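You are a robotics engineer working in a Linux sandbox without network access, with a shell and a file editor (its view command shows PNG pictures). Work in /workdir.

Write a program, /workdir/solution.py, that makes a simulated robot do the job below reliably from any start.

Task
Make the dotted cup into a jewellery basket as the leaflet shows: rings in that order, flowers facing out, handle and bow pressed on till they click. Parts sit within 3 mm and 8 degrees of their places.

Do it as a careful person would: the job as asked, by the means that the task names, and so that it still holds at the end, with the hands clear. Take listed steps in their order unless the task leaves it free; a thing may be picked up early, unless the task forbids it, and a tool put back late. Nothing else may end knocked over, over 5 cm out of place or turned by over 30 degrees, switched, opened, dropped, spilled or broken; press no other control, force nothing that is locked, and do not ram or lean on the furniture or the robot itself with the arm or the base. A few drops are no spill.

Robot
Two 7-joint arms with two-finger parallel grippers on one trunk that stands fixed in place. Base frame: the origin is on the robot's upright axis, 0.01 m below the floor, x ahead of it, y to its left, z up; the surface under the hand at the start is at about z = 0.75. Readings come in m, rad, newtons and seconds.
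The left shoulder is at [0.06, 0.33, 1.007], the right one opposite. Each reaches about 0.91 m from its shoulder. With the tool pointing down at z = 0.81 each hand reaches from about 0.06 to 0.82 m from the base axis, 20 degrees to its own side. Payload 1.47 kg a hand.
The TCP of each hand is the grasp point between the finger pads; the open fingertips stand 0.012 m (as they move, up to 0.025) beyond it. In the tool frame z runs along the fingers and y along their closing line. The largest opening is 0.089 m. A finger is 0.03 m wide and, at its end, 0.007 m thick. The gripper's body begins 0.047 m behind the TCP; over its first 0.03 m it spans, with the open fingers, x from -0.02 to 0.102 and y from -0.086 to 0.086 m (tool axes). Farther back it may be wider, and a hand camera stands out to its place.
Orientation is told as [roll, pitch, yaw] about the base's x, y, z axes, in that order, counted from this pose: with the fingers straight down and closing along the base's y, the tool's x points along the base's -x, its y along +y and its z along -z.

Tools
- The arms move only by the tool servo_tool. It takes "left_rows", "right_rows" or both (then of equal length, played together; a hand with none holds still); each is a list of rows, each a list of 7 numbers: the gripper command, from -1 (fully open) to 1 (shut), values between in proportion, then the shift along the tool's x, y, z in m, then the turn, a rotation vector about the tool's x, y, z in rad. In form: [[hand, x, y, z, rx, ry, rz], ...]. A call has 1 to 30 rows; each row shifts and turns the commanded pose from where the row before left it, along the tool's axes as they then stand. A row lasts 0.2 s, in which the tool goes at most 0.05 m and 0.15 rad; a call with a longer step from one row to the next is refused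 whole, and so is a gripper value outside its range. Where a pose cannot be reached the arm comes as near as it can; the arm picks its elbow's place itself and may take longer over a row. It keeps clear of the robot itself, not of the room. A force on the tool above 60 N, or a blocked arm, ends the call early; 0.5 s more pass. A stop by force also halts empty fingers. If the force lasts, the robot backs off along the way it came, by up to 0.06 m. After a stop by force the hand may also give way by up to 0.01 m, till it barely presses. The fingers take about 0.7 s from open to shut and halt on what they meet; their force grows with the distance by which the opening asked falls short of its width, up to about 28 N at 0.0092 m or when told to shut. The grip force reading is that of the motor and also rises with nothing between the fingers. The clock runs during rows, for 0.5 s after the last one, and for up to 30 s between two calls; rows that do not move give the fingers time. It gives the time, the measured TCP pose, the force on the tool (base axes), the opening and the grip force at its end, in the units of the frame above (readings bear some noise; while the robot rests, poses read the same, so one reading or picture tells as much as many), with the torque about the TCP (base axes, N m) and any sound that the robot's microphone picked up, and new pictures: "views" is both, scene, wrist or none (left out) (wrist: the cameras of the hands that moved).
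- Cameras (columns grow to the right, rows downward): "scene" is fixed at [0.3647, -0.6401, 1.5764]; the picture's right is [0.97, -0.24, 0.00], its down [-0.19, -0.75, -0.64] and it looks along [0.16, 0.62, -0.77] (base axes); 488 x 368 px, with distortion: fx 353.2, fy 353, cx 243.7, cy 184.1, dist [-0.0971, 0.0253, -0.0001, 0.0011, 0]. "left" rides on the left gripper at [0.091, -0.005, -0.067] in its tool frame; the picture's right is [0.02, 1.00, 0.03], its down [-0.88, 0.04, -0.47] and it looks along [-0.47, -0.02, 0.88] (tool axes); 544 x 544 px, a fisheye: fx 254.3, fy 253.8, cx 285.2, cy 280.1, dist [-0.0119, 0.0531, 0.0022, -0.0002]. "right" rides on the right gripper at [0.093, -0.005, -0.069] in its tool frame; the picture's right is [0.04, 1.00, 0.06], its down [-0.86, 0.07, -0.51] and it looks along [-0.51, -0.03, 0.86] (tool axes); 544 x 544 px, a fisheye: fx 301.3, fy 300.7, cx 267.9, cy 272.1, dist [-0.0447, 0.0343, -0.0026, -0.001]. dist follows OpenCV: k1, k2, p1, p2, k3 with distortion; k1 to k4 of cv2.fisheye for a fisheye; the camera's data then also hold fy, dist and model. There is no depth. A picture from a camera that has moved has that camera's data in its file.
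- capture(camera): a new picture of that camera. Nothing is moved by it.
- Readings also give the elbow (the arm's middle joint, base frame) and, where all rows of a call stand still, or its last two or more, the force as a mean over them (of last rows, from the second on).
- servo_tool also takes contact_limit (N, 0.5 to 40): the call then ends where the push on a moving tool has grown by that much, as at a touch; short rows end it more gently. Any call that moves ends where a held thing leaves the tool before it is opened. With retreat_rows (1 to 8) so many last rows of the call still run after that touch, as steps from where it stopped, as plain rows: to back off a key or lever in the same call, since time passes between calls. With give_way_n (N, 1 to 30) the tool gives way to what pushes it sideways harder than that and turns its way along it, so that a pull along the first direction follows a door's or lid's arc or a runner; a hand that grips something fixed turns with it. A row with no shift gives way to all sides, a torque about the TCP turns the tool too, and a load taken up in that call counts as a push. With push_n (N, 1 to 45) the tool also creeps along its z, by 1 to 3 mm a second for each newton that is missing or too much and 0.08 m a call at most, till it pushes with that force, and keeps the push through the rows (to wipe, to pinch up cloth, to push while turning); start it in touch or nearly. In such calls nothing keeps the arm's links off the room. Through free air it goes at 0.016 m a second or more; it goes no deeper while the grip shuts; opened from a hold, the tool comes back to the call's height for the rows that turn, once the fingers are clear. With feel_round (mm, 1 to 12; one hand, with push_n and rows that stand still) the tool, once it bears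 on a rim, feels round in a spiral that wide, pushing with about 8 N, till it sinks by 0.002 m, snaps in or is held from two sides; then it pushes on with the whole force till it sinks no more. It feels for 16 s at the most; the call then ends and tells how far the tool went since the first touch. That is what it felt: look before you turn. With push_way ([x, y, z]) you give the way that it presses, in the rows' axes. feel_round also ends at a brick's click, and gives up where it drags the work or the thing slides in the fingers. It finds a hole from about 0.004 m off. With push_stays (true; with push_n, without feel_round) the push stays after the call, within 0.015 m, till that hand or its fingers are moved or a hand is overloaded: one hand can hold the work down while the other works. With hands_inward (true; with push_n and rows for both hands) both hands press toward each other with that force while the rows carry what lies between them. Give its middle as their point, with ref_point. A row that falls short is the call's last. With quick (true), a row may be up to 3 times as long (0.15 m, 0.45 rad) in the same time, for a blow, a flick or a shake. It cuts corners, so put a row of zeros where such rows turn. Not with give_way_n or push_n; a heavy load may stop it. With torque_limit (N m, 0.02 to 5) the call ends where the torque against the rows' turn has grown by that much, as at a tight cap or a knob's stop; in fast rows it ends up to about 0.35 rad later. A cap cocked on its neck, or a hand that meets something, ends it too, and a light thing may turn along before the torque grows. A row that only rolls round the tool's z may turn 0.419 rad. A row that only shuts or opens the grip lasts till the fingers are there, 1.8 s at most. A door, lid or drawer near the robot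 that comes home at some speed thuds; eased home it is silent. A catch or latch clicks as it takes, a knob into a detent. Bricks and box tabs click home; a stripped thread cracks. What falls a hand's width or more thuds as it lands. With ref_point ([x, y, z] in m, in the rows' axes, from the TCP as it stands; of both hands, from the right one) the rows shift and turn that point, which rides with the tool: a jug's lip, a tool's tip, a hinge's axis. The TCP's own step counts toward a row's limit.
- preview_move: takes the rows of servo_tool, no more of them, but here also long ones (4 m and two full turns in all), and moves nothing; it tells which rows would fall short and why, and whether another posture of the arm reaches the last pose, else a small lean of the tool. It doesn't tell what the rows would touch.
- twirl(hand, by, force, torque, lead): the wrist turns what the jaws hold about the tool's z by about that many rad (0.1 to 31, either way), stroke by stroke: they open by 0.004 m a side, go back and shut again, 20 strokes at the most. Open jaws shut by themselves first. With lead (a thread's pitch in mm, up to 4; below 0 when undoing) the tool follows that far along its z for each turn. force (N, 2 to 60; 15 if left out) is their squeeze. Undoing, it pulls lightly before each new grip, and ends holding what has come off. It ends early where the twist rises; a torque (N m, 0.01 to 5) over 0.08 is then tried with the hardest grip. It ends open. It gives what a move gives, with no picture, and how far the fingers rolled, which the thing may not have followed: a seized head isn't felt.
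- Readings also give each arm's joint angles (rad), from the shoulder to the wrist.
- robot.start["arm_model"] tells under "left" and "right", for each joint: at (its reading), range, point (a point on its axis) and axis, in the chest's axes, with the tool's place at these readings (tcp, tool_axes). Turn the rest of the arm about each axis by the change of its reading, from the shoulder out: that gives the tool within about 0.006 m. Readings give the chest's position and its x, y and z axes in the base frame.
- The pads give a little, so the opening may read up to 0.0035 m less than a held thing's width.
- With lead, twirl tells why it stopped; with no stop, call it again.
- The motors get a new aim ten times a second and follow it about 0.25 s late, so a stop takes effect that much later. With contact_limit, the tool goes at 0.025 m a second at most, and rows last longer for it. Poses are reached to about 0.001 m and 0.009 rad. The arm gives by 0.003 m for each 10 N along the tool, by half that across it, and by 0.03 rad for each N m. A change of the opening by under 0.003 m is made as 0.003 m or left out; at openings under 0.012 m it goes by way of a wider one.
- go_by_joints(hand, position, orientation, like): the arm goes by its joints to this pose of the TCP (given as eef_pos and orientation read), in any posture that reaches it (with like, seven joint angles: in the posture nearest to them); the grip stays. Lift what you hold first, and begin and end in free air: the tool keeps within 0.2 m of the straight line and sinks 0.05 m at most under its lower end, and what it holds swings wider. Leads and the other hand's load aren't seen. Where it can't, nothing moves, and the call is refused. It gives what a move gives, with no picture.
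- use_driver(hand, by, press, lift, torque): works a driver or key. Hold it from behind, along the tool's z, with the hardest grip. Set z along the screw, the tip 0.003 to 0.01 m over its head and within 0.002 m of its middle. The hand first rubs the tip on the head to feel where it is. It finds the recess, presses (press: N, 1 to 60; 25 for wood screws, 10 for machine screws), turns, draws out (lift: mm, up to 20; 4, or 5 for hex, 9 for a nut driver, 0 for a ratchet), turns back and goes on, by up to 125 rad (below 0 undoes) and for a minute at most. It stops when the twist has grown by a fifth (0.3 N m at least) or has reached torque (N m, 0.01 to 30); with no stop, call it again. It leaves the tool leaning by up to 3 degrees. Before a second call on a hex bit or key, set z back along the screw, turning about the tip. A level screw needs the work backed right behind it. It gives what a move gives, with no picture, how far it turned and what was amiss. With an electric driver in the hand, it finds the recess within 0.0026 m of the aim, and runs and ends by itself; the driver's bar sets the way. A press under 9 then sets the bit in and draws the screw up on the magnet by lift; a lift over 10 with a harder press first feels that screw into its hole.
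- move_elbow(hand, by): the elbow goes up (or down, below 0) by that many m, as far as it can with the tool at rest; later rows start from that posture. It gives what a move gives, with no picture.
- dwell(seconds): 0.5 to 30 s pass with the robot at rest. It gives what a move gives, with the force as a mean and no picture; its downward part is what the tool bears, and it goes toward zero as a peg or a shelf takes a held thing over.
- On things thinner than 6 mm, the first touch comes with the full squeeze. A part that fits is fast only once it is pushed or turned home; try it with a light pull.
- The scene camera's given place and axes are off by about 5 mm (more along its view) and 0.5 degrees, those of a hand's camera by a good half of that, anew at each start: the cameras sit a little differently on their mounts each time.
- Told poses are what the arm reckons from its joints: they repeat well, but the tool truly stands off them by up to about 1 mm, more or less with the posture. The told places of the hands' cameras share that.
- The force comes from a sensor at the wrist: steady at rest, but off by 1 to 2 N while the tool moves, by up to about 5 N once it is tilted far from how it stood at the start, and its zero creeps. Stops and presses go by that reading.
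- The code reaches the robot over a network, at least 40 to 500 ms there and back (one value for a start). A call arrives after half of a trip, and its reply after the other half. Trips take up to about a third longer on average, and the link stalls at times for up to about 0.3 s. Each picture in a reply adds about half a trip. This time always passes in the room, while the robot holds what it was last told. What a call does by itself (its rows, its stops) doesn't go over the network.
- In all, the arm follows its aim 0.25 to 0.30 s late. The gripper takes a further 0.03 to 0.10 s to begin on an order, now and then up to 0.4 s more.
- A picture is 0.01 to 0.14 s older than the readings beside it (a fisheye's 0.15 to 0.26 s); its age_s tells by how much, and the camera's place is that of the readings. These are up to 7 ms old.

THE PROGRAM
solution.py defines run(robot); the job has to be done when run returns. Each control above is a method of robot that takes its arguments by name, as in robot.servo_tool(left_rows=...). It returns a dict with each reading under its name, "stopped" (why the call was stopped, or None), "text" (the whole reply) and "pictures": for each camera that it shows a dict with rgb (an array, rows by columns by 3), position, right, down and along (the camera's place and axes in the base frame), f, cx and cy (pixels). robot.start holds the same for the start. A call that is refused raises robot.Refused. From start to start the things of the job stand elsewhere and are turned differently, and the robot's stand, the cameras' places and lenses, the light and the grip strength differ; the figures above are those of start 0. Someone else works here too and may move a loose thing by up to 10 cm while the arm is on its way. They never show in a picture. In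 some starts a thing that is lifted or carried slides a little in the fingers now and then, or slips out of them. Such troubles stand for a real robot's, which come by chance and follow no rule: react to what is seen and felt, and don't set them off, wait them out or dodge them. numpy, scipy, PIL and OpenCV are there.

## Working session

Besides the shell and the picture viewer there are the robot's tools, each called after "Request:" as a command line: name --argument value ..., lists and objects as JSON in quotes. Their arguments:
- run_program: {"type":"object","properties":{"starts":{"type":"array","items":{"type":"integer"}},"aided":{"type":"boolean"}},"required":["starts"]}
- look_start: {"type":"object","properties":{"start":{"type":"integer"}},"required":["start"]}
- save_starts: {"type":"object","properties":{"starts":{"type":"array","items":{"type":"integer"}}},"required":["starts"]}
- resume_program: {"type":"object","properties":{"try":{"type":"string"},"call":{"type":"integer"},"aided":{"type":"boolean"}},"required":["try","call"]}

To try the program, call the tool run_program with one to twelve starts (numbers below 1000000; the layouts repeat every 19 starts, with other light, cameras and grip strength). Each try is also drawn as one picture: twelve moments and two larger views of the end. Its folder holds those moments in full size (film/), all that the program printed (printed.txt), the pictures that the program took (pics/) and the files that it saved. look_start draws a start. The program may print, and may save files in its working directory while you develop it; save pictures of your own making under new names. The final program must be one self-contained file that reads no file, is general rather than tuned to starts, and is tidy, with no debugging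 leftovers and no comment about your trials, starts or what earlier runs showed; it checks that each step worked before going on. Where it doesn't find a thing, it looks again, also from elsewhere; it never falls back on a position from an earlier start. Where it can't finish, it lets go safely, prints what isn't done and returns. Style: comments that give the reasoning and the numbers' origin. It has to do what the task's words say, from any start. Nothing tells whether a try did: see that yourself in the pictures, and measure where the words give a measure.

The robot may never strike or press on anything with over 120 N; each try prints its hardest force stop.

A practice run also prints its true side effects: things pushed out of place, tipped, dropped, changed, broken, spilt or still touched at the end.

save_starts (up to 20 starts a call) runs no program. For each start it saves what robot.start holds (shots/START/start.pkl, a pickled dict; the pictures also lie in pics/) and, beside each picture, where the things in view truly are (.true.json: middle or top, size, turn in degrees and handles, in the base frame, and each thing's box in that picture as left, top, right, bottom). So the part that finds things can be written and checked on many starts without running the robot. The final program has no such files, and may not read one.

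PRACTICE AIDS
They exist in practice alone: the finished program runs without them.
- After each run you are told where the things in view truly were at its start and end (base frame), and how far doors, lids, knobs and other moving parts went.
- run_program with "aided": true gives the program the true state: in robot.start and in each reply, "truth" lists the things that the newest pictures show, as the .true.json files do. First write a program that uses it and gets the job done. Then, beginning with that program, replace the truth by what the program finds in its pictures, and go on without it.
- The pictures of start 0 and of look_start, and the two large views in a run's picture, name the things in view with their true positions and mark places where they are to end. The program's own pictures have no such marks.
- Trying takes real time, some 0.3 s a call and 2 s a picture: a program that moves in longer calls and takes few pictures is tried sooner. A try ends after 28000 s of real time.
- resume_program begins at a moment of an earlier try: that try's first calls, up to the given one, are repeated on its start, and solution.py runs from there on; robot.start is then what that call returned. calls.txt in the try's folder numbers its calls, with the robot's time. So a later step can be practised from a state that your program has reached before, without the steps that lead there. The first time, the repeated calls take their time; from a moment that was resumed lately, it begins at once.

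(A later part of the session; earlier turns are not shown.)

```bash
cd /workdir && cat src/10_geometry.py src/30_vision.py
```

```text
import collections
import contextlib
import functools
import itertools

import cv2
import numpy as np
from scipy.spatial import ConvexHull, cKDTree
from scipy.spatial.transform import Rotation

MM, DEG = 1e-3, np.pi / 180
X, Y, Z = np.eye(3)


# ---------------------------------------------------------------- poses (4 x 4 matrices)

def unit(v):
    v = np.asarray(v, float)
    return v / (np.linalg.norm(v, axis=-1, keepdims=True) + 1e-12)


def rigid(axes, place=(0, 0, 0)):
    pose = np.eye(4)
    pose[:3, :3], pose[:3, 3] = axes, place
    return pose


def shift(by):
    return rigid(np.eye(3), by)


def turn(rotvec):
    return rigid(cv2.Rodrigues(np.asarray(rotvec, float))[0])


def inverse(pose):
    return rigid(pose[:3, :3].T, -pose[:3, 3] @ pose[:3, :3])


def carry(pose, points):
    return np.asarray(points) @ pose[:3, :3].T + pose[:3, 3]


def rotvec(pose):
    return Rotation.from_matrix(pose[:3, :3]).as_rotvec()


def frame(z, x, place=(0, 0, 0)):
    """The pose with this z axis whose x axis comes nearest to the given one."""
    z = unit(z)
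    y = unit(np.cross(z, x))
    return rigid(np.array([np.cross(y, z), y, z]).T, place)


def apart(a, b):
    """Distance and angle between two poses."""
    cosine = (np.trace(a[:3, :3].T @ b[:3, :3]) - 1) / 2
    return np.linalg.norm(a[:3, 3] - b[:3, 3]), np.arccos(np.clip(cosine, -1, 1))


def heading(v):
    return np.arctan2(v[1], v[0])


def wrap(angle, period=2 * np.pi):
    return (angle + period / 2) % period - period / 2


# ---------------------------------------------------------------- shapes

# For each colour, a mix of log red, green and blue that is higher on it than on what is around.
TINGES = dict(white=(-0.6, 0, 1), black=(-1, 0, 0), red=(1, -1, 0), blue=(-1, 0, 1),
              yellow=(0, 1, -1), paper=(0, 0, 1))


def box(x, y, z):
    """Corners of a box; each extent is (low, high), or one number for -n to n."""
    spans = [(-s, s) if np.isscalar(s) else s for s in (x, y, z)]
    return np.array(list(itertools.product(*spans)), float)


def circle(radius, z, at=(0, 0), count=24):
    a = np.arange(count) * 2 * np.pi / count
    return np.c_[at[0] + radius * np.cos(a), at[1] + radius * np.sin(a), np.full(count, z)]


def lathe(*profile, at=(0, 0), count=24):
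    """Corners of a turned piece, from (radius, height) pairs."""
    return np.vstack([circle(r, z, at, count) for r, z in profile])


def spread(a, b, gap):
    """Middles of pieces no longer than gap along the segments a-b, and each one's segment."""
    counts = np.ceil(np.linalg.norm(b - a, axis=1) / gap - 1e-9).astype(int)
    which = np.repeat(np.arange(len(a)), counts)
    along = (np.concatenate([np.arange(n) for n in counts]) + 0.5)[:, None]
    steps = (b - a)[which] / counts[which, None]
    return a[which] + along * steps, steps, which


class Piece:
    """A convex piece, given by its corners in mm. One that isn't drawn only hides and blocks."""

    def __init__(self, corners, colour='', drawn=True):
        self.corners, self.colour, self.drawn = corners * MM, colour, drawn
        self.hull = ConvexHull(self.corners)
        self.planes = np.unique(self.hull.equations.round(6), axis=0)

    def bare(self, rows, pieces):
        """Leaves out the points that are buried in other pieces, or on a seam within one colour."""
        for other in pieces:
            if other is not self and other.drawn:
                outside = (rows[:, 0] @ other.planes[:, :3].T + other.planes[:, 3]).max(1)
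                rows = rows[outside > (0.02 if other.colour == self.colour else -0.02) * MM]
        return rows

    def edges(self, gap):
        """Bits of edge: middle, extent, the normals of the two faces, the way out, the tinge."""
        hull, normals = self.hull, self.hull.equations[:, :3]
        face, side = np.nonzero(hull.neighbors > np.arange(len(normals))[:, None])
        one, other = normals[face], normals[hull.neighbors[face, side]]
        real = (one * other).sum(1) < 0.9999
        ends = [self.corners[hull.simplices[face, (side + k) % 3]][real] for k in (1, 2)]
        points, steps, which = spread(*ends, gap)
        one, other = one[real][which], other[real][which]
        tinge = np.broadcast_to(TINGES.get(self.colour, 0), points.shape)
        return np.stack([points, steps, one, other, one + other, tinge], 1)

    def skin(self, gap):
        """Points strewn over the faces, with their normals."""
        a, b, c = self.corners[self.hull.simplices].transpose(1, 0, 2)
        area = np.cumsum(np.linalg.norm(np.cross(b - a, c - a), axis=1)) / 2
        k = np.arange(int(area[-1] / gap ** 2) + 1) + 0.5
        face = np.searchsorted(area, k / len(k) * area[-1])
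        u, v = np.sqrt(k * 0.7549 % 1)[:, None], (k * 0.5698 % 1)[:, None]  # an even sequence
        points = a[face] * (1 - u) + b[face] * u * (1 - v) + c[face] * u * v
        return np.stack([points, self.hull.equations[face, :3]], 1)


def brim(radius, z, colour, hole, at=(0, 0), count=24):
    """The edge of a level round face, or of a hole in one, in the form of Piece.edges."""
    points = circle(radius, z, at, count) * MM
    out = circle(1, 0, count=count)
    fields = (points, np.cross(Z, out) * radius * MM * 2 * np.pi / count, Z, 0,
              -out if hole else out, TINGES.get(colour, 0))
    return np.stack([np.broadcast_to(field, points.shape) for field in fields], 1)


class Shape:
    """A union of convex pieces: what the cameras look for and the planner keeps clear of."""

    def __init__(self, pieces, marks=(), gap=1.5 * MM):
        self.pieces, self.planes = pieces, np.vstack([p.planes for p in pieces])
        self.starts = np.cumsum([0] + [len(p.planes) for p in pieces[:-1]])
        self.corners = np.vstack([p.corners for p in pieces])
        self.middle = (self.corners.min(0) + self.corners.max(0)) / 2
        self.radius = np.linalg.norm(self.corners - self.middle, axis=1).max()
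        edges, skin, colours = list(marks), [], []
        for piece in pieces:
            if piece.drawn:
                edges.append(piece.bare(piece.edges(gap), pieces))
            skin.append(piece.bare(piece.skin(gap if piece.drawn else 2 * gap), pieces))
            colours += [piece.colour] * len(skin[-1])
        self.edges, self.skin, self.colours = np.vstack(edges), np.vstack(skin), np.array(colours)
        # Faces that meet at under 50 degrees are facets of a round surface: no line shows there.
        self.sharp = (self.edges[:, 2] * self.edges[:, 3]).sum(1) < np.cos(50 * DEG)
        self.cloud = np.vstack([self.corners, self.skin[::3, 0]])
        self.core = self.skin[::5, 0] - 1.2 * MM * self.skin[::5, 1]

    def distance(self, points):
        """Roughly (never too much) how far the points lie from the nearest piece."""
        heights = points @ self.planes[:, :3].T + self.planes[:, 3]
        return np.maximum.reduceat(heights, self.starts, 1).min(1)

    def hides(self, points, eye, margin):
        """Which of the lines from the points to the eye pass through a piece grown by margin."""
        planes = self.planes.astype(np.float32)
        heights = points.astype(np.float32) @ planes[:, :3].T + (planes[:, 3] - np.float32(margin))
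        climb = (eye - points).astype(np.float32) @ planes[:, :3].T
        crossing = -heights / np.where(climb == 0, np.float32(1e-12), climb)
        enter = np.maximum.reduceat(np.where(climb < 0, crossing, 0), self.starts, 1)
        leave = np.minimum.reduceat(np.where(climb >= 0, crossing, 1), self.starts, 1)
        return (np.maximum(enter, 0) < np.minimum(leave, 1)).any(1)


class Body:
    """A shape of some size at some pose in the base frame."""

    def __init__(self, shape, pose, size=1.0, name=''):
        self.shape, self.pose, self.size, self.name = shape, pose, size, name
        self.match = 0.0  # how well it agreed with the pictures in which it was found

    def at(self, pose):
        return Body(self.shape, pose, self.size, self.name)

    def outward(self, points):
        return carry(self.pose, np.asarray(points) * self.size)

    def inward(self, points):
        return carry(inverse(self.pose), points) / self.size

    @property
    def middle(self):
        return self.outward(self.shape.middle)

    @property
    def radius(self):
        return self.shape.radius * self.size

    @property
    def bottom(self):
        return self.outward(self.shape.corners)[:, 2].min()

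    def distance(self, points):
        return self.shape.distance(self.inward(points)) * self.size

    def hides(self, points, eye, margin):
        rays, middle = unit(points - eye), self.middle - eye
        near = middle @ middle - (rays @ middle) ** 2 < (self.radius + 2 * MM) ** 2
        hidden = np.zeros(len(points), bool)
        if near.any():
            hidden[near] = self.shape.hides(self.inward(points[near]), self.inward(eye), margin)
        return hidden


# ---------------------------------------------------------------- pictures

def blur(image, by):
    return cv2.GaussianBlur(image, (0, 0), by)


class View:
    """A picture of a hand camera (a fisheye), with the camera's pose and the picture's edges."""

    def __init__(self, picture, fix=np.eye(4), screens=()):
        told = frame(picture['along'], picture['right'], picture['position'])
        self.pose, self.screens = told @ fix, list(screens)
        self.focal = np.array([picture['f'], picture['fy']])
        self.centre = np.array([picture['cx'], picture['cy']])
        self.lens = np.r_[np.asarray(picture['dist'])[::-1], 1]
        self.raw = np.ascontiguousarray(picture['rgb'], np.uint8)
        self.rgb = blur(self.raw.astype(np.float32), 0.6)

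    @property
    def eye(self):
        return self.pose[:3, 3]

    def slopes(self):
        """The colours' slopes to the right and downward, and the level they are set against."""
        return (cv2.Scharr(self.rgb, cv2.CV_32F, 1, 0) / 32, cv2.Scharr(self.rgb, cv2.CV_32F, 0, 1) / 32,
                blur(self.rgb, 3) + 30)

    def grain(self):
        """Which way the edges run, as cosine and sine of twice the angle; near 0 where none is."""
        right, down = (slope / self.slopes[2] for slope in self.slopes[:2])
        uu, vv, uv = (right ** 2).sum(2), (down ** 2).sum(2), (right * down).sum(2)
        norm = cv2.dilate(uu + vv, np.ones((5, 5))) + 0.03 ** 2
        return blur(np.dstack([(uu - vv) / norm, 2 * uv / norm]), 0.8)

    def bustle(self):
        """How strongly edges cross nearby: high on small things, low on wood grain and long edges."""
        right, down = (slope / self.slopes[2] for slope in self.slopes[:2])
        uu, vv, uv = (blur(a.sum(2), 3) for a in (right ** 2, down ** 2, right * down))
        weaker = (uu + vv - np.hypot(uu - vv, 2 * uv)) / 2
        return np.sqrt(np.maximum(weaker - np.median(weaker), 0))

    def tinge(self, colour, pixels):
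        return np.log(self.sample(self.rgb, pixels) + 12) @ TINGES[colour]

    def project(self, points):
        q = carry(inverse(self.pose), points)
        across = np.hypot(q[..., 0], q[..., 1]) + 1e-12
        angle = np.minimum(np.arctan2(across, q[..., 2]), 1.5)
        stretch = angle * np.polyval(self.lens, angle ** 2) / across
        return q[..., :2] * stretch[..., None] * self.focal + self.centre

    def rays(self, pixels):
        flat = (np.asarray(pixels, float) - self.centre) / self.focal
        angles = np.linspace(0, 1.5, 300)
        angle = np.interp(np.linalg.norm(flat, axis=-1, keepdims=True),
                          angles * np.polyval(self.lens, angles ** 2), angles)
        return np.concatenate([unit(flat) * np.sin(angle), np.cos(angle)], -1) @ self.pose[:3, :3].T

    def inside(self, pixels, rim=4):
        """Within the frame and within the lens's circle, whose radius is 0.59 of the frame."""
        side = self.raw.shape[0]
        off = np.abs(pixels - side / 2)
        return (off.max(-1) < side / 2 - rim) & (np.linalg.norm(off, axis=-1) < 0.56 * side - rim)

    @staticmethod
    def sample(image, pixels):
        grid = np.asarray(pixels, np.float32)
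        out = grid if not grid.size else cv2.remap(image, grid.reshape(len(grid), -1, 2), None, cv2.INTER_LINEAR)
        return out.reshape(grid.shape[:-1] + image.shape[2:])

    def clear(self, points, body, others):
        """Which of the body's points can be seen."""
        seen = self.inside(self.project(points))
        for other in dict.fromkeys([body, *others, *self.screens]):
            margin = -0.15 * MM if other is body else 0.3 * MM
            seen[seen] = ~other.hides(points[seen], self.eye, margin)
        return seen

    def unexplained(self, bodies):
        """A mask of the picture without the hands and these bodies."""
        mask = self.inside(np.indices(self.raw.shape[:2]).T).astype(np.float32, 'C')
        for body in [*bodies, *self.screens]:
            for piece in body.shape.pieces:
                corners = body.outward(piece.corners)
                if piece.colour != 'board' and ((corners - self.eye) @ self.pose[:3, 2]).max() > 0.02:
                    cv2.fillConvexPoly(mask, cv2.convexHull(self.project(corners).astype(np.int32)), 0)
        return cv2.erode(mask, np.ones((7, 7)))

    def outline(self, body, others=()):
        """The body's visible edges: points, pixels, outward normals, lengths in pixels, tinges."""
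        edges = body.shape.edges
        facing = np.einsum('nkd,nd->nk', edges[:, 2:4], body.inward(self.eye) - edges[:, 0]) > 0
        rim = facing[:, 0] != facing[:, 1]
        keep = np.nonzero(rim | (facing[:, 0] & body.shape.sharp))[0]
        keep = keep[self.clear(body.outward(edges[keep, 0]), body, others)]
        edges, rim = edges[keep], rim[keep]
        points = body.outward(edges[:, 0])
        pixels = self.project(points)
        along = self.project(body.outward(edges[:, 0] + edges[:, 1])) - pixels
        out = self.project(body.outward(edges[:, 0] + edges[:, 4] * 0.1 * MM)) - pixels
        normals = unit(along)[:, ::-1] * (1, -1)
        normals *= np.sign((normals * out).sum(1, keepdims=True))
        # A crease between two faces in view often shows faintly or not at all: it counts half.
        lengths = np.linalg.norm(along, axis=1) * np.where(rim, 1, 0.5)
        return points, pixels, normals, lengths, edges[:, 5] * rim[:, None]

    def nearest_edges(self, pixels, normals, tinges, reach):
        """How far along each normal the likeliest edge of the picture lies, and how clear it is."""
        steps = np.arange(-np.ceil(2 * reach) - 1, np.ceil(2 * reach) + 1.1, 0.5)
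        line = pixels[:, None] + steps[:, None] * normals[:, None]
        level = self.sample(self.slopes[2], pixels)[:, None]
        right, down = (self.sample(slope, line) / level for slope in self.slopes[:2])
        u, v = normals.T[..., None, None]
        across, along = right * u + down * v, right * v - down * u
        slope = np.sqrt(np.maximum((across ** 2).sum(2) - 2 * (along ** 2).sum(2), 0))
        before, at, after = slope[:, :-4], slope[:, 2:-2], slope[:, 4:]
        peak = (at >= slope[:, 1:-3]) & (at > slope[:, 3:-1]) & (at > before) & (at > after)
        wrong_way = (across[:, 2:-2] * tinges[:, None]).sum(2) > 0
        clearness = peak * at ** 2 / (at ** 2 + 0.03 ** 2) * np.where(wrong_way, 0.1, 1)
        best = (clearness * at ** 0.3 * np.exp(-0.5 * (steps[2:-2] / reach) ** 2)).argmax(1)
        before, at, after, clearness = (a[np.arange(len(best)), best]
                                        for a in (before, at, after, clearness))
        bend = np.maximum(2 * at - before - after, 1e-6)
        return steps[best + 2] + np.clip((after - before) / (2 * bend), -0.5, 0.5), clearness


def fit(views, loose, fixed=(), slack=0.3 * MM, mount=None, reaches=(4, 3, 2, 1.5, 1, 1)):
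    """Moves bodies till their edges lie on those of the pictures; gives each one's matched share.

    loose maps each body to the ways in which it may be off (see leeway). Each picture may have
    been taken about slack away from its told place, as the arm stands off its readings. With
    mount, a leeway in the camera's axes, the camera is moved on its bracket as well, and the
    hand's own fingers serve as landmarks.
    """
    bodies = list(loose)
    ways = list(loose.values()) + [leeway(slack, 0)] * len(views)
    ways.append(leeway(0, 0) if mount is None else mount)
    ends = np.cumsum([0] + [way.shape[1] for way in ways])
    # Each way as a map from all the unknowns, which are in units of their expected spread.
    ways = [np.pad(way, ((0, 0), (a, ends[-1] - b))) for way, a, b in zip(ways, ends, ends[1:])]
    body_ways, view_ways, mount_way = dict(zip(bodies, ways)), ways[len(bodies):-1], ways[-1]
    total, shares = np.zeros(ends[-1]), np.zeros(len(bodies) + 1)
    for reach in reaches:
        found = []
        for view, view_way in zip(views, view_ways):
            for number, body in enumerate(bodies + ([] if mount is None else view.screens[:1])):
                points, pixels, normals, length, tinges = view.outline(body, bodies + list(fixed))
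                if not len(points):
                    continue
                moved = view.project(points[:, None] + 1e-5 * np.eye(3)) - pixels[:, None]
                pull = np.einsum('nkd,nd->nk', moved, normals) / 1e-5
                axes, arm = view.pose[:3, :3], points - body.middle
                rows = -pull @ view_way[:3]
                rows -= np.c_[pull @ axes, np.cross(points - view.eye, pull) @ axes] @ mount_way[:6]
                if body in loose:
                    rows += np.c_[pull, np.cross(arm, pull), (arm * pull).sum(1)] @ body_ways[body]
                found.append((rows, *view.nearest_edges(pixels, normals, tinges, reach), length,
                              np.full(len(rows), number)))
        if not found:
            break
        rows, gaps, clearness, lengths, owners = (np.concatenate(a) for a in zip(*found))
        step = np.zeros(len(total))
        for _ in range(4):
            # Each 8 px of edge is taken as one reading good to half a pixel; strays fade out.
            trust = clearness * lengths / 2 * (reach / (reach ** 2 + (gaps - rows @ step) ** 2)) ** 2
            step = np.linalg.solve((rows.T * trust) @ rows + np.eye(len(total)),
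                                   rows.T @ (trust * gaps) - total)
        total += step
        for body, way in body_ways.items():
            by, middle = way @ step, body.middle
            body.pose, body.size = turn(by[3:6]) @ body.pose, body.size * (1 + by[6])
            body.pose = shift(middle + by[:3] - body.middle) @ body.pose
        by = mount_way @ step
        for view, way in zip(views, view_ways):
            view.pose = shift(way[:3] @ step) @ view.pose @ shift(by[:3]) @ turn(by[3:6])
        matched = clearness * lengths * np.exp(-0.5 * (gaps - rows @ step) ** 2)
        shares = (np.bincount(owners, matched, len(shares))
                  / (np.bincount(owners, lengths, len(shares)) + 5))
    for view, way in zip(views, view_ways):
        view.off = way[:3] @ total
        view.pose = shift(-view.off) @ view.pose
    return shares


def leeway(place, angle, size=0.0, axes=np.eye(4)):
    """How far a body may be off along and about the given axes, and in size: one column each."""
    ways = np.diag(np.r_[np.broadcast_to(place, 3), np.broadcast_to(angle, 3), size])
    ways[:3], ways[3:6] = axes[:3, :3] @ ways[:3], axes[:3, :3] @ ways[3:6]
    return ways[:, ways.any(0)]
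```

```bash
cd /workdir && cat src/40_finding.py; cat dev/spy.py dev/full.py dev/resume.py dev/r1.py dev/build.sh dev/ed.py
```

```text
# ---------------------------------------------------------------- finding things in pictures

# How each thing may rest: which way is down in its own axes, and after how many degrees of turn
# about the vertical it looks the same again (0: it is round).
RESTS = {CUP: [(-Z, 180)], POST: [(-Z, 0), (X + 0.53 * Z, 360)], HANDLE: [(-Z, 180), (Y, 360)],
         BOW: [(Y, 360), (-Z, 180), (Z, 180), (X, 360)], **dict.fromkeys(RINGS, [(-Z, 0)]),
         **dict.fromkeys(PEGS, [(down, 360) for down in (Y, -Z, -Y, Z, X - Y, -X - Y)])}
COLOURS = {POST: 'blue', HANDLE: 'red', BOW: 'white', WHITE_PEG: 'white', YELLOW_PEG: 'yellow'}
CELL = 3 * MM
GROUND = np.dstack(np.mgrid[0.21:1:CELL, -0.85:0.7:CELL, :1])  # the table top, as far as the arms reach


def resting(name, spot, size):
    """The thing in all its resting poses, turned in steps that move its far end by 4 mm."""
    shape, bodies = SHAPES[name], []
    for down, period in RESTS[name]:
        lie = inverse(frame(-down, X if abs(down[0]) < 0.9 else Z))
        for yaw in np.linspace(0, period * DEG, int(period * DEG * shape.radius / (4 * MM)) + 1, False):
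            body = Body(shape, turn(Z * yaw) @ lie, size, name)
            bodies.append(body.at(shift(spot - np.r_[body.middle[:2], body.bottom]) @ body.pose))
    return bodies


def colour_contrast(views, body, others):
    """How well the body's coloured parts stand out in that colour from all around: -1 to 1."""
    colour, contrasts = COLOURS[body.name], []
    points = body.outward(body.shape.skin[body.shape.colours == colour, 0])
    for view in views:
        own = view.project(points[view.clear(points, body, others)])
        if len(own) > 10:
            gap = 1 + 1.5 * MM * view.focal[0] / np.linalg.norm(body.middle - view.eye)
            around = (own[:, None] + circle(2 * gap, 0, count=6)[:, :2]).reshape(-1, 2)
            around = around[cKDTree(own).query(around)[0] > gap]
            on, off = view.tinge(colour, own), view.tinge(colour, around)
            contrasts.append(np.tanh((on[:, None] - off) / 0.2).mean())
    return np.mean(contrasts) if contrasts else 0


def weigh(views, body, play, others=(), reaches=(3, 2, 1.5, 1, 1)):
    """Fits the body and notes its match.

    That is the share of its edges that are seen, less if its colour is off or it would be sunk
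    in another body. A thing in plain view gets 0.6 to 0.9, a chance likeness seldom over 0.5.
    """
    body.match = fit(views, {body: play}, others, 0.5 * MM, reaches=reaches)[0]
    if body.name in COLOURS and COLOURS[body.name] in body.shape.colours:
        body.match -= 0.5 * max(0.5 - colour_contrast(views, body, others), 0)
    core = body.outward(body.shape.core)
    if any((other.distance(core) < 0).mean() > 0.5 for other in others if other.name):
        body.match -= 0.4
    return body.match


def seek(views, guesses, span, rises, play, others=(), keep=14):
    """The best fit among the guesses, each slid by up to span and raised by each of the rises."""
    pixel = min(np.linalg.norm(guesses[0].middle - view.eye) / view.focal[0] for view in views)
    steps = np.linspace(-span, span, int(span / pixel) + 1)
    offsets = np.array(list(itertools.product(steps, steps, rises, [1])), np.float32)
    ranked = []
    for guess in guesses:
        score, length = np.zeros(len(offsets)), 20
        for view in views:
            points, pixels, normals, lengths, _ = view.outline(guess)
            if len(points):
                moves = (view.project(points + MM * np.eye(3)[:, None]) - pixels) / MM
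                slid = offsets @ np.vstack([moves, pixels[None]]).reshape(4, -1).astype(np.float32)
                grain = view.sample(view.grain, slid.reshape(len(offsets), -1, 2))
                u, v = normals.T
                wanted = np.c_[u * u - v * v, 2 * u * v] * lengths[:, None]
                score += grain.reshape(len(offsets), -1) @ wanted.ravel().astype(np.float32)
                length += lengths.sum()
        slid = guess.at(shift(offsets[score.argmax(), :3]) @ guess.pose)
        ranked.append((-score.max() / length ** 0.7, slid))
    best = [body for _, body in sorted(ranked, key=lambda pair: pair[0])[:keep]]
    return max(best, key=lambda body: weigh(views, body, play, others))


def nearest(views, point, count=3):
    """The nearest views that show this point."""
    showing = [view for view in views if view.inside(view.project(point), 25)
               and not any(hand.hides(point[None], view.eye, 3 * MM) for hand in view.screens)]
    return sorted(showing or views, key=lambda view: np.linalg.norm(view.eye - point))[:count]


class Chart:
    """Where on the table the views show something besides the known bodies."""

    def __init__(self, views, table, known):
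        self.ground, total, weights = GROUND + Z * table, 0, 0.1
        points = self.ground + Z * 12 * MM
        for view in views:
            pixels = view.project(points)
            weight = (0.3 / np.maximum(np.linalg.norm(points - view.eye, axis=2), 0.25)) ** 4
            weight *= view.sample(view.unexplained(known), pixels)
            total, weights = total + weight * view.sample(view.bustle, pixels), weights + weight
        self.cells = (total / weights).astype(np.float32)

    def spots(self, radius, count):
        """The likeliest places for a thing of this radius."""
        cells = blur(self.cells, radius / 2.5 / CELL) - blur(self.cells, (radius + 0.02) / CELL)
        tops = (cells == cv2.dilate(cells, np.ones((5, 5)))) & (cells > 0.004)
        return list(self.ground[tops][np.argsort(-cells[tops])[:count]])

    def poses(self, marks, count=12):
        """The likeliest poses for a thing that shows at these places in its own frame."""
        poses = [shift(spot) @ turn(Z * yaw * DEG) @ shift(-mark) for spot in self.spots(0.012, 25)
                 for mark in marks for yaw in range(0, 360, 3)]
        places = np.array([carry(pose, [*marks, (0, 0, 0)]) for pose in poses])
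        cells = View.sample(blur(self.cells, 2), (places[:, :-1] - GROUND[0, 0])[..., 1::-1] / CELL)
        scores, best = np.sqrt(np.minimum(cells, 0.06)).sum(1) + 0.5 * cells.sum(1), []
        for _ in range(count):
            best.append(poses[scores.argmax()])
            scores[np.abs(places - places[scores.argmax()]).max((1, 2)) < 0.03] = 0
        return best

    def heaps(self):
        """Whatever else is large, as blocks 0.1 m high to keep clear of."""
        solid = cv2.morphologyEx(np.uint8(blur(self.cells, 3) > 0.015), cv2.MORPH_OPEN, np.ones((19, 19)))
        outlines = cv2.findContours(solid, cv2.RETR_EXTERNAL, cv2.CHAIN_APPROX_SIMPLE)[0]
        feet = [self.ground[line[:, 0, 1], line[:, 0, 0]] / MM for line in outlines]
        return [Body(Shape([Piece(np.vstack([foot, foot + Z * 100]))], gap=0.02), np.eye(4)) for foot in feet]


def find_leaflet(views, table):
    """Tries the sheet all over the table: just inside its edge it is whiter than just outside."""
    shape = SHAPES[LEAFLET]
    edge = shape.edges[::8, 0]
    inward = unit(edge.mean(0) - edge) * 0.018
    places, offers = GROUND[150::5, 60:-40:5].reshape(-1, 3) + Z * table, []
    for yaw in np.arange(-134, -45, 4) * DEG:
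        sides = [carry(turn(Z * yaw), edge + way) + places[:, None] for way in (inward, -inward)]
        scores = 0
        for view in views:
            inner, outer = (view.project(points) for points in sides)
            step = view.tinge('paper', inner) - view.tinge('paper', outer)
            scores = scores + (np.clip(step, -0.4, 0.4) * view.inside(inner) * view.inside(outer)).sum(1)
        offers.append((-scores.max(), yaw, places[scores.argmax()]))
    guesses = [Body(shape, shift(place) @ turn(Z * yaw), 1, LEAFLET) for _, yaw, place in sorted(offers)[:5]]
    play = leeway(0.02, (0, 0, 4 * DEG))
    return max(guesses, key=lambda body: weigh(views, body, play, reaches=(9, 7, 5, 4, 3, 2, 1, 1)))


def name_rings(samples):
    """Names four rings from the (view, points) that show each, by comparing them with one another."""
    red, yellow = ([np.concatenate([view.tinge(colour, view.project(points)) for view, points in ring])
                    for ring in samples] for colour in ('red', 'yellow'))
    traits = np.array([(y.mean(), np.percentile(r, 95), -np.percentile(r, 5)) for r, y in zip(red, yellow)])
    # The columns: golden, has red spots, has blue spots. The red stones are set in gold.
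    likeness = traits @ np.array([(0.3, 0, 0), (-0.3, 0, 0), (0.3, 1, 0), (-0.3, 0, 1)]).T
    best = max(itertools.permutations(range(4)), key=lambda order: likeness[range(4), order].sum())
    return [RINGS[k] for k in best]


def read_ring_order(views, leaflet):
    patch = np.array([(7 * np.sin(a), 0, up - 3.5 * np.cos(a))  # the ring's front, with the stones
                      for a in np.linspace(-1.3, 1.3, 21) for up in (-2, -1, 0)])
    icons = [leaflet.outward(carry(SHEET, patch + at) * MM) for at in ICONS]
    return name_rings([[(view, icon) for view in nearest(views, icon[0], 2)] for icon in icons])


def find_cup(views, table, known):
    """The first thing found, with its size and the table's height still open."""
    play, cups = leeway(4 * MM, (0, 0, 4 * DEG), 0.03), []
    for spot in Chart(views, table, known).spots(0.05, 5):
        near = nearest(views, spot, 4)
        sizes = [resting(CUP, spot, size)[0] for size in (0.92, 0.98, 1.04, 1.1)]
        cup = seek(near, sizes, 0.02, np.linspace(-9, 9, 7) * MM, play)
        cups.append(seek(near, resting(CUP, cup.pose[:3, 3], cup.size), 0, [0], play, keep=6))
    return max(cups, key=lambda cup: cup.match, default=None)


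def find_board(views, name, chart, size):
    marks = STUDS if name == RING_BOARD else FINS + [np.add(BLOCK, (end, 0)) for end in (-35, 35)]
    play, boards = leeway((5 * MM, 5 * MM, 0), (0, 0, 3 * DEG)), []
    for pose in chart.poses(np.pad(marks, ((0, 0), (0, 1))) * MM * size):
        guesses = [Body(SHAPES[name], pose @ turn(Z * k * DEG), size, name) for k in (-4, -2, 0, 2, 4)]
        boards.append(seek(nearest(views, pose[:3, 3]), guesses, 0.012, [0], play, keep=1))
    return max(boards, key=lambda board: board.match)


def find_part(views, name, spot, size, known):
    """The part's best fit near this spot: on the table, on a board or its edge, or in its holder."""
    rises = np.array([0, 2.5, BOARD_HEIGHT] + [STUD_HEIGHT] * (name in RINGS) + [8] * (name == HANDLE))
    play = leeway((2 * MM, 2 * MM, MM), (3 * DEG, 3 * DEG, 8 * DEG))
    others = [body for body in known if body.distance(spot[None])[0] < 0.08]
    span = 6 * MM + 0.3 * SHAPES[name].radius
    return seek(nearest(views, spot), resting(name, spot, size), span, rises * MM * size, play, others)


# ======== development only: records what the program saw
import pickle, time, traceback, sys
NOTES = []
def NOTE(*a):
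    NOTES.append('%d: ' % Spy.me.n + ' '.join(str(np.round(x, 2)) if isinstance(x, (float, np.ndarray, np.floating)) else str(x) for x in a))
class Spy:
    def __init__(self, robot):
        self._r = robot; self.start = robot.start; self.Refused = robot.Refused; Spy.me = self; self.bench = None
        self.log = []; self.calls = []; self.truth = {}; self.state = robot.start; self.note(robot.start); self.tag = ''; self.n = 0; self.beliefs = []
    def note(self, rep):
        for t in rep.get('truth') or []:
            if isinstance(t, dict): self.truth[t['name']] = t
    def believe(self):
        b = self.bench
        if b:
            try: self.beliefs.append((self.n, {x.name: (x.pose, x.size, x.match) for x in b.standing() + b.left.load() + b.right.load() if x.name}, b.table, freeze(b)))
            except KeyError: pass
    def __getattr__(self, name):
        def call(**kw):
            self.believe(); self.n += 1
            f = sys._getframe(1); st = []
            while f and f.f_code.co_name != 'run': st.append(f.f_code.co_name); f = f.f_back
            where = '/'.join(x for x in st[::-1] if x[0] != '<' and x not in ('call', 'view'))
            try: rep = getattr(self._r, name)(**kw); self.note(rep)
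            except self.Refused as e:
                self.n -= 1; NOTE('REFUSED', where, name, str(e), {k: np.round(v, 2).tolist() for k, v in kw.items() if k in ('like', 'position')}); raise
            if name == 'capture':
                pic = dict(rep['pictures'][kw['camera']]); pic['rgb'] = None
                self.log.append(dict(tag=self.tag, where=where, n=self.n, hand=kw['camera'], pic=pic, state={k: v for k, v in self.state.items() if k not in ('pictures', 'truth')}, truth=dict(self.truth)))
            elif name != 'preview_move':
                self.state = rep; self.calls.append((self.n, self.tag, where, name, kw, {k: v for k, v in rep.items() if k not in ('pictures', 'truth')}))
            return rep
        return call
    def dump(self, **extra):
        self.believe(); open('notes.txt', 'w').write('\n'.join(NOTES) + '\n')
        pickle.dump(dict(log=self.log, calls=self.calls, beliefs=self.beliefs, **extra), open('log.pkl', 'wb'))

def freeze(b):
    body = lambda x: x and (x.name, x.pose, x.size, x.match)
    return dict(things={k: body(x) for k, x in b.things.items()}, seated=dict(b.seated), table=b.table, size=b.size, heaps=[h.shape.corners for h in b.heaps],
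                arms={a.name: dict(aim=a.aim, command=a.command, held=body(a.held), grasp=a.grasp, width=a.width, fix=a.fix) for a in b.arms})
def thaw(b, S):
    def body(t):
        if t: x = Body(SHAPES[t[0]], t[1], t[2], t[0]); x.match = t[3]; return x
    b.things = {k: body(t) for k, t in S['things'].items()}; b.seated = dict(S['seated']); b.table, b.size = S['table'], S['size']; b.surveys = 1
    b.heaps = [Body(Shape([Piece(c / MM)], gap=0.02), np.eye(4)) for c in S['heaps']]
    for a in b.arms:
        a.__dict__.update(S['arms'][a.name]); a.held = body(a.held); a.finger_views = [None]
    return b
def restore(robot):
    import base64
    n, S, state = pickle.loads(base64.b64decode(STATE))
    pics = {h: robot.capture(camera=h)['pictures'][h] for h in ('left', 'right')}
    spy = Spy(robot); spy.start = spy.state = dict(state, pictures=pics); spy.n = n + 2
    spy.bench = thaw(Bench(spy), S)
    return spy, spy.bench
def session(robot, body):
    if 'STATE' in globals(): spy, b = restore(robot)
    else: spy = Spy(robot); b = spy.bench = Bench(spy)
    try: body(b)
    except Exception: traceback.print_exc(limit=-3)
    print(spy.state['time'], spy.n, round(time.process_time()))
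    spy.dump(fix={a.name: a.fix for a in b.arms})
def TAG(t): Spy.me.tag = t
def run(robot):
    def body(b):
        try: make_basket(b)
        finally: draw_back(b, True)
    session(robot, body)
# usage: resume.py RUN:START n extra.py
exec(open('/workdir/dev/lib.py').read())
import base64
L=runlog(sys.argv[1]); n=int(sys.argv[2]); b=benchat(L,n)
state=[c for c in L['calls'] if c[0]<=n][-1][5]
open('/workdir/tmp/state.py','w').write('STATE = %r\n'%base64.b64encode(pickle.dumps((n,freeze(b),state))))
print(list(b.things), list(b.seated), [a.held and a.held.name for a in b.arms])
os.system('/workdir/dev/build.sh dev/spy.py tmp/state.py '+sys.argv[3])
def run(robot):
    def body(b):
        b.cup.shape = CUP_WITH_HANDLE; b.right.held.shape = ALOFT[BOW]
        try: insert(b.right); confirm(b, BOW)
        finally: print('\n'.join(n for n in NOTES if 'review' not in n))
    session(robot, body)
#!/bin/bash
cd /workdir; cat src/[0-9]*.py "$@" > solution.py; python3 -m py_compile solution.py && wc -l solution.py
def sub(f, *pairs):
    f = f if '/' in f else __import__('glob').glob('/workdir/src/%s*' % f)[0]
    s = open(f).read()
    for a, b in zip(pairs[::2], pairs[1::2]):
        assert s.count(a) == 1, (f, a, s.count(a)); s = s.replace(a, b)
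    open(f, 'w').write(s)

def between(f,a,b,new):
    import glob
    p=glob.glob('/workdir/src/%s*'%f)[0]; s=open(p).read(); i=s.index(a); j=s.index(b,i) if b else len(s)
    open(p,'w').write(s[:i]+new+s[j:])
```

```bash
cd /workdir && cat dev/lib.py dev/flow.py dev/calls.py dev/rel.py dev/see.py dev/chk.py
```

```text
import os; os.environ["OMP_NUM_THREADS"]=os.environ["OPENBLAS_NUM_THREADS"]="1"
import glob, sys, json, pickle, time
for _f in sorted(glob.glob('/workdir/src/[0-9]*.py')):
    exec(compile(open(_f).read().replace('    return shares\n', '    fit.last = dict(locals()); return shares\n').replace('        found = []\n', '        found = []; fit.seen = []\n').replace('                found.append((rows,', '                fit.seen.append((body, body.inward(points), pull @ body.pose[:3, :3] * body.size, view)); found.append((rows,'), _f, 'exec'))
from PIL import Image, ImageDraw
sys.path.insert(0, '/workdir/dev')
from cam import load, tile, plane
np.set_printoptions(precision=4, suppress=True, linewidth=170)
def overlay(view, bodies, others=(), zoom=None, pad=14, label='', px=450, centre=None, draw=True):
    uvs = []
    for b in bodies:
        o = view.outline(b, [x for x in list(bodies) + list(others) if x is not b])
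        uvs.append(o[1])
    allp = np.vstack([view.project(b.outward(b.shape.corners)) for b in (centre or bodies)])
    allp = np.clip(allp, 0, 543)
    lo, hi = allp.min(0) - pad, allp.max(0) + pad
    c = (lo + hi) / 2; half = max(hi - lo) / 2
    z = px / (2 * half)
    M = np.array([[z, 0, px / 2 - z * c[0]], [0, z, px / 2 - z * c[1]]])
    im = cv2.warpAffine(view.raw, M, (px, px), flags=cv2.INTER_CUBIC)
    im = Image.fromarray(im); d = ImageDraw.Draw(im)
    if draw:
        for uv, col in zip(uvs, itertools.cycle([(0, 255, 0), (255, 0, 255), (0, 255, 255), (0, 0, 255)])):
            for u, v in uv @ M[:, :2].T + M[:, 2]:
                d.rectangle([round(u), round(v), round(u) + (px > 300), round(v) + (px > 300)], fill=col)
    d.text((3, 3), label, fill=(0, 255, 0))
    return im
R0=np.diag([-1.,1,-1])
def toolpose(st,h): return rigid(Rotation.from_euler('xyz',st[h+'_orientation']).as_matrix()@R0,st[h+'_eef_pos'])
def logview(e,fix=np.eye(4)):
    h=e['hand']
    return View(e['pic'],fix,[Body(hand_shape(round(e['state'][h+'_gripper_width']/MM,1)),toolpose(e['state'],h))])
def show(T): return '%s mm %s deg'%(np.round(T[:3,3]*1000,2),np.round(rotvec(T)/DEG,2))

from scipy.spatial import cKDTree
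def refine(theta, cases, free=None, rounds=5, sigma=1.0, reaches=(2, 1.5, 1)):
    """cases: dict(views, loose, build={body: fn(theta)}, kw). Joint least squares over the model's numbers."""
    keys = list(free or theta); t0 = dict(theta)
    for it in range(rounds):
        H = np.eye(len(keys)) / sigma ** 2; g = np.array([(t0[k] - theta[k]) / sigma ** 2 for k in keys]); sc = []; rms = []
        cache = {}
        def shape(fn, k):
            if (fn, k) not in cache:
                th = dict(theta)
                if k: th[k] += 0.05
                sh = fn(th); e = sh.edges
                cache[fn, k] = sh, cKDTree(np.c_[e[:, 0], e[:, 4] * 0.02])
            return cache[fn, k]
        for c in cases:
            for b, fn in c['build'].items(): b.shape = shape(fn, None)[0]
            sc.append(fit(c['views'], c['loose'], reaches=reaches, **c.get('kw', {})).max())
            L = fit.last; J = []
            for body, pts, pull, view in fit.seen:
                j = np.zeros((len(pts), len(keys)))
                if body in c['build']:
                    e0 = body.shape.edges; e0 = e0[cKDTree(e0[:, 0]).query(pts)[1]]
                    for i, k in enumerate(keys):
                        sh, tree = shape(c['build'][body], k)
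                        e = sh.edges[tree.query(np.c_[e0[:, 0], e0[:, 4] * 0.02])[1]]
                        d = e[:, 0] - e0[:, 0]; t = unit(e[:, 1]); d -= t * (d * t).sum(1, keepdims=True)
                        d[np.linalg.norm(d, axis=1) > 0.25 * MM] = 0
                        j[:, i] = (d * pull).sum(1) / 0.05
                J.append(j)
            J = np.vstack(J); A = L['rows']; w = L['trust']; r = L['gaps'] - A @ L['step']
            K = np.linalg.solve((A.T * w) @ A + np.eye(A.shape[1]), (A.T * w) @ J)
            H += (J.T * w) @ J - ((J.T * w) @ A) @ K; g += J.T @ (w * r); rms.append(np.sqrt((w * r * r).sum() / w.sum()))
        d = np.linalg.solve(H, g)
        for k, x in zip(keys, d): theta[k] += float(np.clip(x, -0.7, 0.7))
    print('share %.3f rms %.3f' % (np.mean(sc), np.mean(rms)), ', '.join('%s=%.2f(%.2f)' % (k, theta[k], s) for k, s in zip(keys, np.sqrt(np.diag(np.linalg.inv(H))))))
    return theta
def picview(f, fix, w=88.8):
    import os
    pic = load(f); h = 'left' if 'left' in os.path.basename(f) else 'right'
    s = int(f.split('_start')[1].split('/')[0]); st = pickle.load(open(f'/workdir/shots/{s}/start.pkl', 'rb'))
    mount = inverse(toolpose(st, h)) @ View(st['pictures'][h]).pose
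    return View(pic, fix, [Body(hand_shape(w), View(pic).pose @ inverse(mount))])

RUNS = {int(d.split('start')[1]): d for d in sorted(glob.glob('/workdir/runs/01[01]_start*'))}
def loadrun(d):
    d = RUNS.get(d, d); L = pickle.load(open(d + '/log.pkl', 'rb'))
    for e in L['log']: e['pic']['rgb'] = cv2.imdecode(e['pic']['rgb'], 1)
    return L
def views_of(L, *tags):
    out = []
    for e in L['log']:
        if e['tag'] in tags:
            v = logview(e, L['fix'][e['hand']]); v.e = e; out.append(v)
    return out
TRUE = {CUP: 'basket body', POST: 'ring post', HANDLE: 'arched handle', BOW: 'white bow', WHITE_PEG: WHITE_PEG, YELLOW_PEG: YELLOW_PEG,
        'gold ring': 'wide gold ring', 'silver ring': 'wide silver ring', 'red stone ring': 'red stone ring', 'blue stone ring': 'blue stone ring'}
def loadfixed(s):
    L = loadrun(s); L['fix'] = pickle.load(open('/workdir/tmp/fixes.pkl', 'rb'))[s]
    t = [e for e in L['log'] if e['tag'] == 'survey'][-1]['truth']; L['truth'] = t
    L['table'] = t['basket body']['foot_top_z'][0]; L['size'] = t['trim board']['size'][1] / 0.26
    return L
def pmap(f, xs):
    import multiprocessing as mp
    cv2.setNumThreads(1)
    with mp.get_context('fork').Pool(2) as p: return p.map(f, xs, 1)
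def truebody(n, t, size, table):
    b = Body(SHAPES[n], turn(Z * t['yaw'] * DEG) @ turn(X * t['tilt'] * DEG) @ turn(Z * np.pi * (n in (*PEGS, BOW))), 1 if n == LEAFLET else size, n)
    b.pose = shift(np.r_[t['centre'][:2], max(t['foot_top_z'][0], table)] - np.r_[b.middle[:2], b.bottom]) @ b.pose
    return b
def fakebench(s):
    L = loadfixed(s)
    class R: start = pickle.load(open('/workdir/shots/0/start.pkl', 'rb'))
    b = Bench(R); b.readings = dict(R.start, **[e for e in L['log'] if e['tag'] == 'home'][-1]['state']); b.table, b.size = L['table'], L['size']
    for n, m in {**TRUE, LEAFLET: 'jewellery basket leaflet', RING_BOARD: RING_BOARD, TRIM_BOARD: TRIM_BOARD}.items():
        b.things[n] = truebody(n, L['truth'][m], b.size, b.table)
    for n in (POST, BOW, *PEGS, *RINGS):
        x = b.things[n]; h = x.bottom - b.table
        if abs(L['truth'][TRUE[n]]['tilt'] - 99) > 3: x.pose = shift(Z * (min(np.array([0, 5, 13]) * MM * b.size, key=lambda k: abs(k - h)) - h)) @ x.pose
        else: x.pose = shift(Z * 0.003) @ x.pose
    return b
def setarm(b, a, q):
    T = a.forward(q)[0]; b.readings[a.name + '_joint angles'] = q; b.readings[a.name + '_eef_pos'] = T[:3, 3]
    b.readings[a.name + '_orientation'] = Rotation.from_matrix((T @ FINGERS_DOWN)[:3, :3]).as_euler('xyz')
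def runlog(d):
    d = d if '/' in d else '/workdir/runs/%03d_start%s' % (int(d.split(':')[0]), d.split(':')[1])
    L = pickle.load(open(d + '/log.pkl', 'rb')); L['dir'] = d
    return L
def runview(L, e):
    fs = [f for f in sorted(glob.glob(L['dir'] + '/pics/*.png'), key=lambda f: int(os.path.basename(f).split('_')[0])) if int(os.path.basename(f).split('_')[0])]
    fs = fs[len(fs) - len(L['log']):]; f = fs[[x is e for x in L['log']].index(True)]; assert e['hand'] in f
    e['pic']['rgb'] = np.array(Image.open(f).convert('RGB'))
    v = logview(e, L['fix'][e['hand']]); o = 'left' if e['hand'] == 'right' else 'right'
    v.screens.append(Body(hand_shape(round(e['state'][o + '_gripper_width'] / MM, 1)), toolpose(e['state'], o))); v.e = e
    return v
def belief(L, n):
    b = [x for x in L['beliefs'] if x[0] >= n][0]
    return {k: Body(SHAPES[k], p, s, k) for k, (p, s, m) in b[1].items()}
def benchat(L, n):
    class R: start = pickle.load(open('/workdir/shots/0/start.pkl', 'rb'))
    b = Bench(R); b.readings = dict(R.start, **[c for c in L['calls'] if c[0] <= n][-1][5]); B = belief(L, n)
    S = [x for x in L['beliefs'] if x[0] >= n][0]
    if len(S) > 3: return thaw(b, S[3])
    b.table = [x for x in L['beliefs'] if x[0] >= n][0][2]; b.size = [x for k, x in B.items() if k != LEAFLET][0].size; b.things = dict(B)
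    for a in b.arms:
        a.aim = a.tool; a.fix = L['fix'][a.name]
        for k, x in B.items():
            if a.opening < 0.05 and k not in (LEAFLET, *BOARDS) and x.distance(carry(a.tool, [Z * 0.018]))[0] < 0.012 and b.readings[a.name + '_finger_force'] > 8:
                a.held, a.grasp, a.width = b.things.pop(k), inverse(x.pose) @ a.tool, a.opening; a.command = 1; break
    for k, x in list(b.things.items()):
        if k != CUP and CUP in b.things and np.linalg.norm((x.middle - b.cup.middle)[:2]) < 0.05: b.seated[k] = inverse(b.cup.pose) @ b.things.pop(k).pose
    return b
exec(open('/workdir/dev/spy.py').read())
def NOTE(*a): print(*[np.round(x, 2) if isinstance(x, (float, np.ndarray, np.floating)) else x for x in a])
def dry(b):
    """Lets the bench run moves without a robot."""
    def call(control, **kw):
        if control == 'go_by_joints':
            a = getattr(b, kw['hand']); setarm(b, a, np.array(kw['like'])); print('J', a.name, np.round(kw['position'], 3), np.round(a.tool[:3, 2], 2))
        if control == 'servo_tool':
            a = b.left if 'left_rows' in kw else b.right; T = a.aim
            for r in kw[a.name + '_rows']: T = T @ shift(r[1:4]) @ turn(r[4:])
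            if not a.held: b.readings[a.name + '_gripper_width'] = (1 - r[0]) / 2 * WIDEST
            setarm(b, a, a.postures(T, 0.0)[0])
        return dict(stopped=None, text='')
    b.call = call; return b
# usage: flow.py RUN:START : compact sequence of phases
exec(open('/workdir/dev/lib.py').read())
L=runlog(sys.argv[1]); last=None; out=[]
skip={'session','body','persist','install','travel','go_by_joints','go','line','settle','rise','jaws','look_at','close_ups','park','open_up','tour','sight_fingers','run','job','make_basket'}
for n,tag,where,name,kw,r in L['calls']:
    w=[x for x in where.split('/') if x not in skip]; k=(tag,'/'.join(w[:2]))
    if k!=last: out.append(('\n[%s] '%tag[:8] if not last or last[0]!=tag else '')+'%d:%s'%(n,k[1])); last=k
    if r['stopped'] and 'as was asked' not in r['stopped']: out.append('<%d %s>'%(n,r['stopped'][:70]))
    for l in r['text'].split('\n'):
        if 'heard' in l: out.append('<%d %s>'%(n,l[:14]))
print(' '.join(out))
# usage: calls.py RUN:START from to [j]
exec(open('/workdir/dev/lib.py').read())
L=runlog(sys.argv[1]); a,b=int(sys.argv[2]),int(sys.argv[3]); J=len(sys.argv)>4
f=lambda v,k=1,d=0:' '.join('%.*f'%(d,x*k) for x in v)
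rows=[(e['n'],'%d   pic %s %s'%(e['n'],e['hand'],e['where'].split('/')[-1])) for e in L['log'] if a<=e['n']<=b]
for n,tag,where,name,kw,r in L['calls']:
    if a<=n<=b and name!='dwell':
        h=kw.get('hand') or ('left' if 'left_rows' in kw else 'right'); T=toolpose(r,h)
        o='%d %s %s p[%s] z[%s] F[%s] w%.1f %s'%(n,'/'.join(where.split('/')[-4:]).replace('persist/','').replace('go_by_joints','J'),h[0],f(T[:3,3],1000,1),f(T[:3,2],1,1),f(r[h+'_force'],1,1),r[h+'_gripper_width']*1000,r['stopped'] or '')
        if J and name=='go_by_joints': o+=' like[%s] got[%s] off %.1f'%(f(kw['like'],1,2),f(r[h+'_joint angles'],1,2),np.linalg.norm(T[:3,3]-kw['position'])*1000)
        o+=' '.join(l for l in r['text'].split('\n') if any(w in l for w in('sound','click','reach','thud','microphone')))
        rows.append((n,o))
print('\n'.join(o for _,o in sorted(rows)))
# usage: rel.py RUN:START  : true poses of parts relative to the cup, whenever they change
exec(open('/workdir/dev/lib.py').read())
L=runlog(sys.argv[1]); last={}; size=[x for k,x in L['beliefs'][-1][1].items() if k!=LEAFLET][0][1]
for e in L['log']:
    T=e['truth']; c=T.get('basket body')
    if not c: continue
    C=shift(np.r_[c['centre'][:2],c['foot_top_z'][0]])@turn(Z*c['yaw']*DEG)
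    for n,m in TRUE.items():
        t=T.get(m)
        if not t or (len(sys.argv)>2 and not any(n.startswith(k) for k in sys.argv[2].split(','))): continue
        p=carry(inverse(C),t['centre'])/MM/size
        v=np.r_[p,wrap((t['yaw']-c['yaw'])*DEG)/DEG,t['tilt']] if n!=CUP else np.r_[np.array(c['centre'])/MM,c['yaw'],c['tilt']]
        if (n==CUP or np.hypot(*p[:2])<60) and (n not in last or np.abs(v-last[n]).max()>0.6):
            last[n]=v; print(e['n'],e['where'].split('/')[-1][:8],n[:8],np.round(v,1))
# usage: see.py RUN:START name n1,n2,.. [px] [pad] [raw]   (n or n@m: belief at call m)
exec(open('/workdir/dev/lib.py').read())
L=runlog(sys.argv[1]); px=int(sys.argv[4]) if len(sys.argv)>4 else 320; pad=int(sys.argv[5]) if len(sys.argv)>5 else 30; ims=[]
for x in sys.argv[3].split(','):
    n,m=(x.split('@')*2)[:2]; e=[e for e in L['log'] if e['n']==int(n)][0]; v=runview(L,e); B=belief(L,int(m))
    c=[b for k,b in B.items() if k.startswith(sys.argv[2])]
    near=[b for b in B.values() if c and b not in c and b.distance(c[0].middle[None])[0]<0.06]
    ims.append(overlay(v,c+near,centre=c,px=px,pad=pad,label=n+' '+e['hand'],draw=len(sys.argv)<7) if c else cv2.resize(v.raw,(px,px),interpolation=cv2.INTER_AREA))
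tile(ims,'/workdir/tmp/a.png',min(len(ims),1600//px))
# usage: chk.py RUN : end state relative to the cup (aided runs), mm and degrees off the seats
exec(open('/workdir/dev/lib.py').read())
for d in sorted(glob.glob('/workdir/runs/%03d_start*'%int(sys.argv[1]))):
    L=runlog(d); size=L['beliefs'][-1][3]['size']; last={}
    for e in L['log']:
        T=e['truth']; c=T.get('basket body')
        if not c: continue
        C=shift(np.r_[c['centre'][:2],c['foot_top_z'][0]])@turn(Z*c['yaw']*DEG)
        for n,m in TRUE.items():
            t=T.get(m)
            if t and n!=CUP and (n not in last or last[n][0] is not t):
                p=carry(inverse(C),t['centre'])/MM
                if n in PEGS: p[1]-=np.sign(p[1])*40.5*size
                last[n]=(t,'%s %.1f'%(n[:4],np.hypot(*p[:2]))+(' %+.0f/%d'%(wrap((t['yaw']-c['yaw'])*DEG,np.pi)/DEG,t['tilt']) if n in (*PEGS,BOW,HANDLE) else ''))
    print(d.split('start')[1],' '.join(last[n][1] for n in (POST,*RINGS,*PEGS,HANDLE,BOW)))
```

```bash
cd /workdir && grep -n -i "yellow\|SETBACK" runs/022_start197/notes.txt | cut -c1-170 | head -50
```

```text
12:61: locate yellow flower peg 0.69 [ 0.7  -0.17  0.75]
143:516: inspect yellow flower peg 0.72 [ 0.7  -0.17  0.75]
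144:523: take yellow flower peg 0.04 [-1.21  0.59  0.  ]
145:523: SETBACK the yellow flower peg is not where it was
146:539: inspect yellow flower peg 0.24 [ 0.7  -0.18  0.74]
147:550: locate yellow flower peg 0.72 [ 0.66 -0.19  0.75]
148:560: inspect yellow flower peg 0.69 [ 0.66 -0.19  0.75]
149:567: take yellow flower peg 0.01 [-1.58 -0.49 -0.  ]
150:567: SETBACK the yellow flower peg is not where it was
151:583: inspect yellow flower peg 0.08 [ 0.67 -0.2   0.74]
152:592: locate yellow flower peg 0.37 [ 0.3  -0.12  0.74]
156:634: locate yellow flower peg 0.71 [ 0.56 -0.21  0.75]
157:647: inspect yellow flower peg 0.7 [ 0.56 -0.21  0.75]
158:654: take yellow flower peg -0.01 [-0.61 -0.29 -0.01]
159:654: SETBACK the yellow flower peg is not where it was
160:671: inspect yellow flower peg 0.18 [ 0.57 -0.21  0.74]
161:682: locate yellow flower peg 0.72 [ 0.54 -0.23  0.75]
162:693: inspect yellow flower peg 0.68 [ 0.54 -0.23  0.75]
163:700: take yellow flower peg -0.13 [-1.03 -0.96  0.  ]
164:700: SETBACK the yellow flower peg is not where it was
165:716: inspect yellow flower peg -0.01 [ 0.53 -0.24  0.74]
166:725: locate yellow flower peg 0.7 [ 0.5  -0.28  0.75]
167:737: inspect yellow flower peg 0.55 [ 0.5  -0.28  0.75]
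168:743: take yellow flower peg 0.12 [-1.44 -1.24  0.01]
169:743: SETBACK the yellow flower peg is not where it was
```

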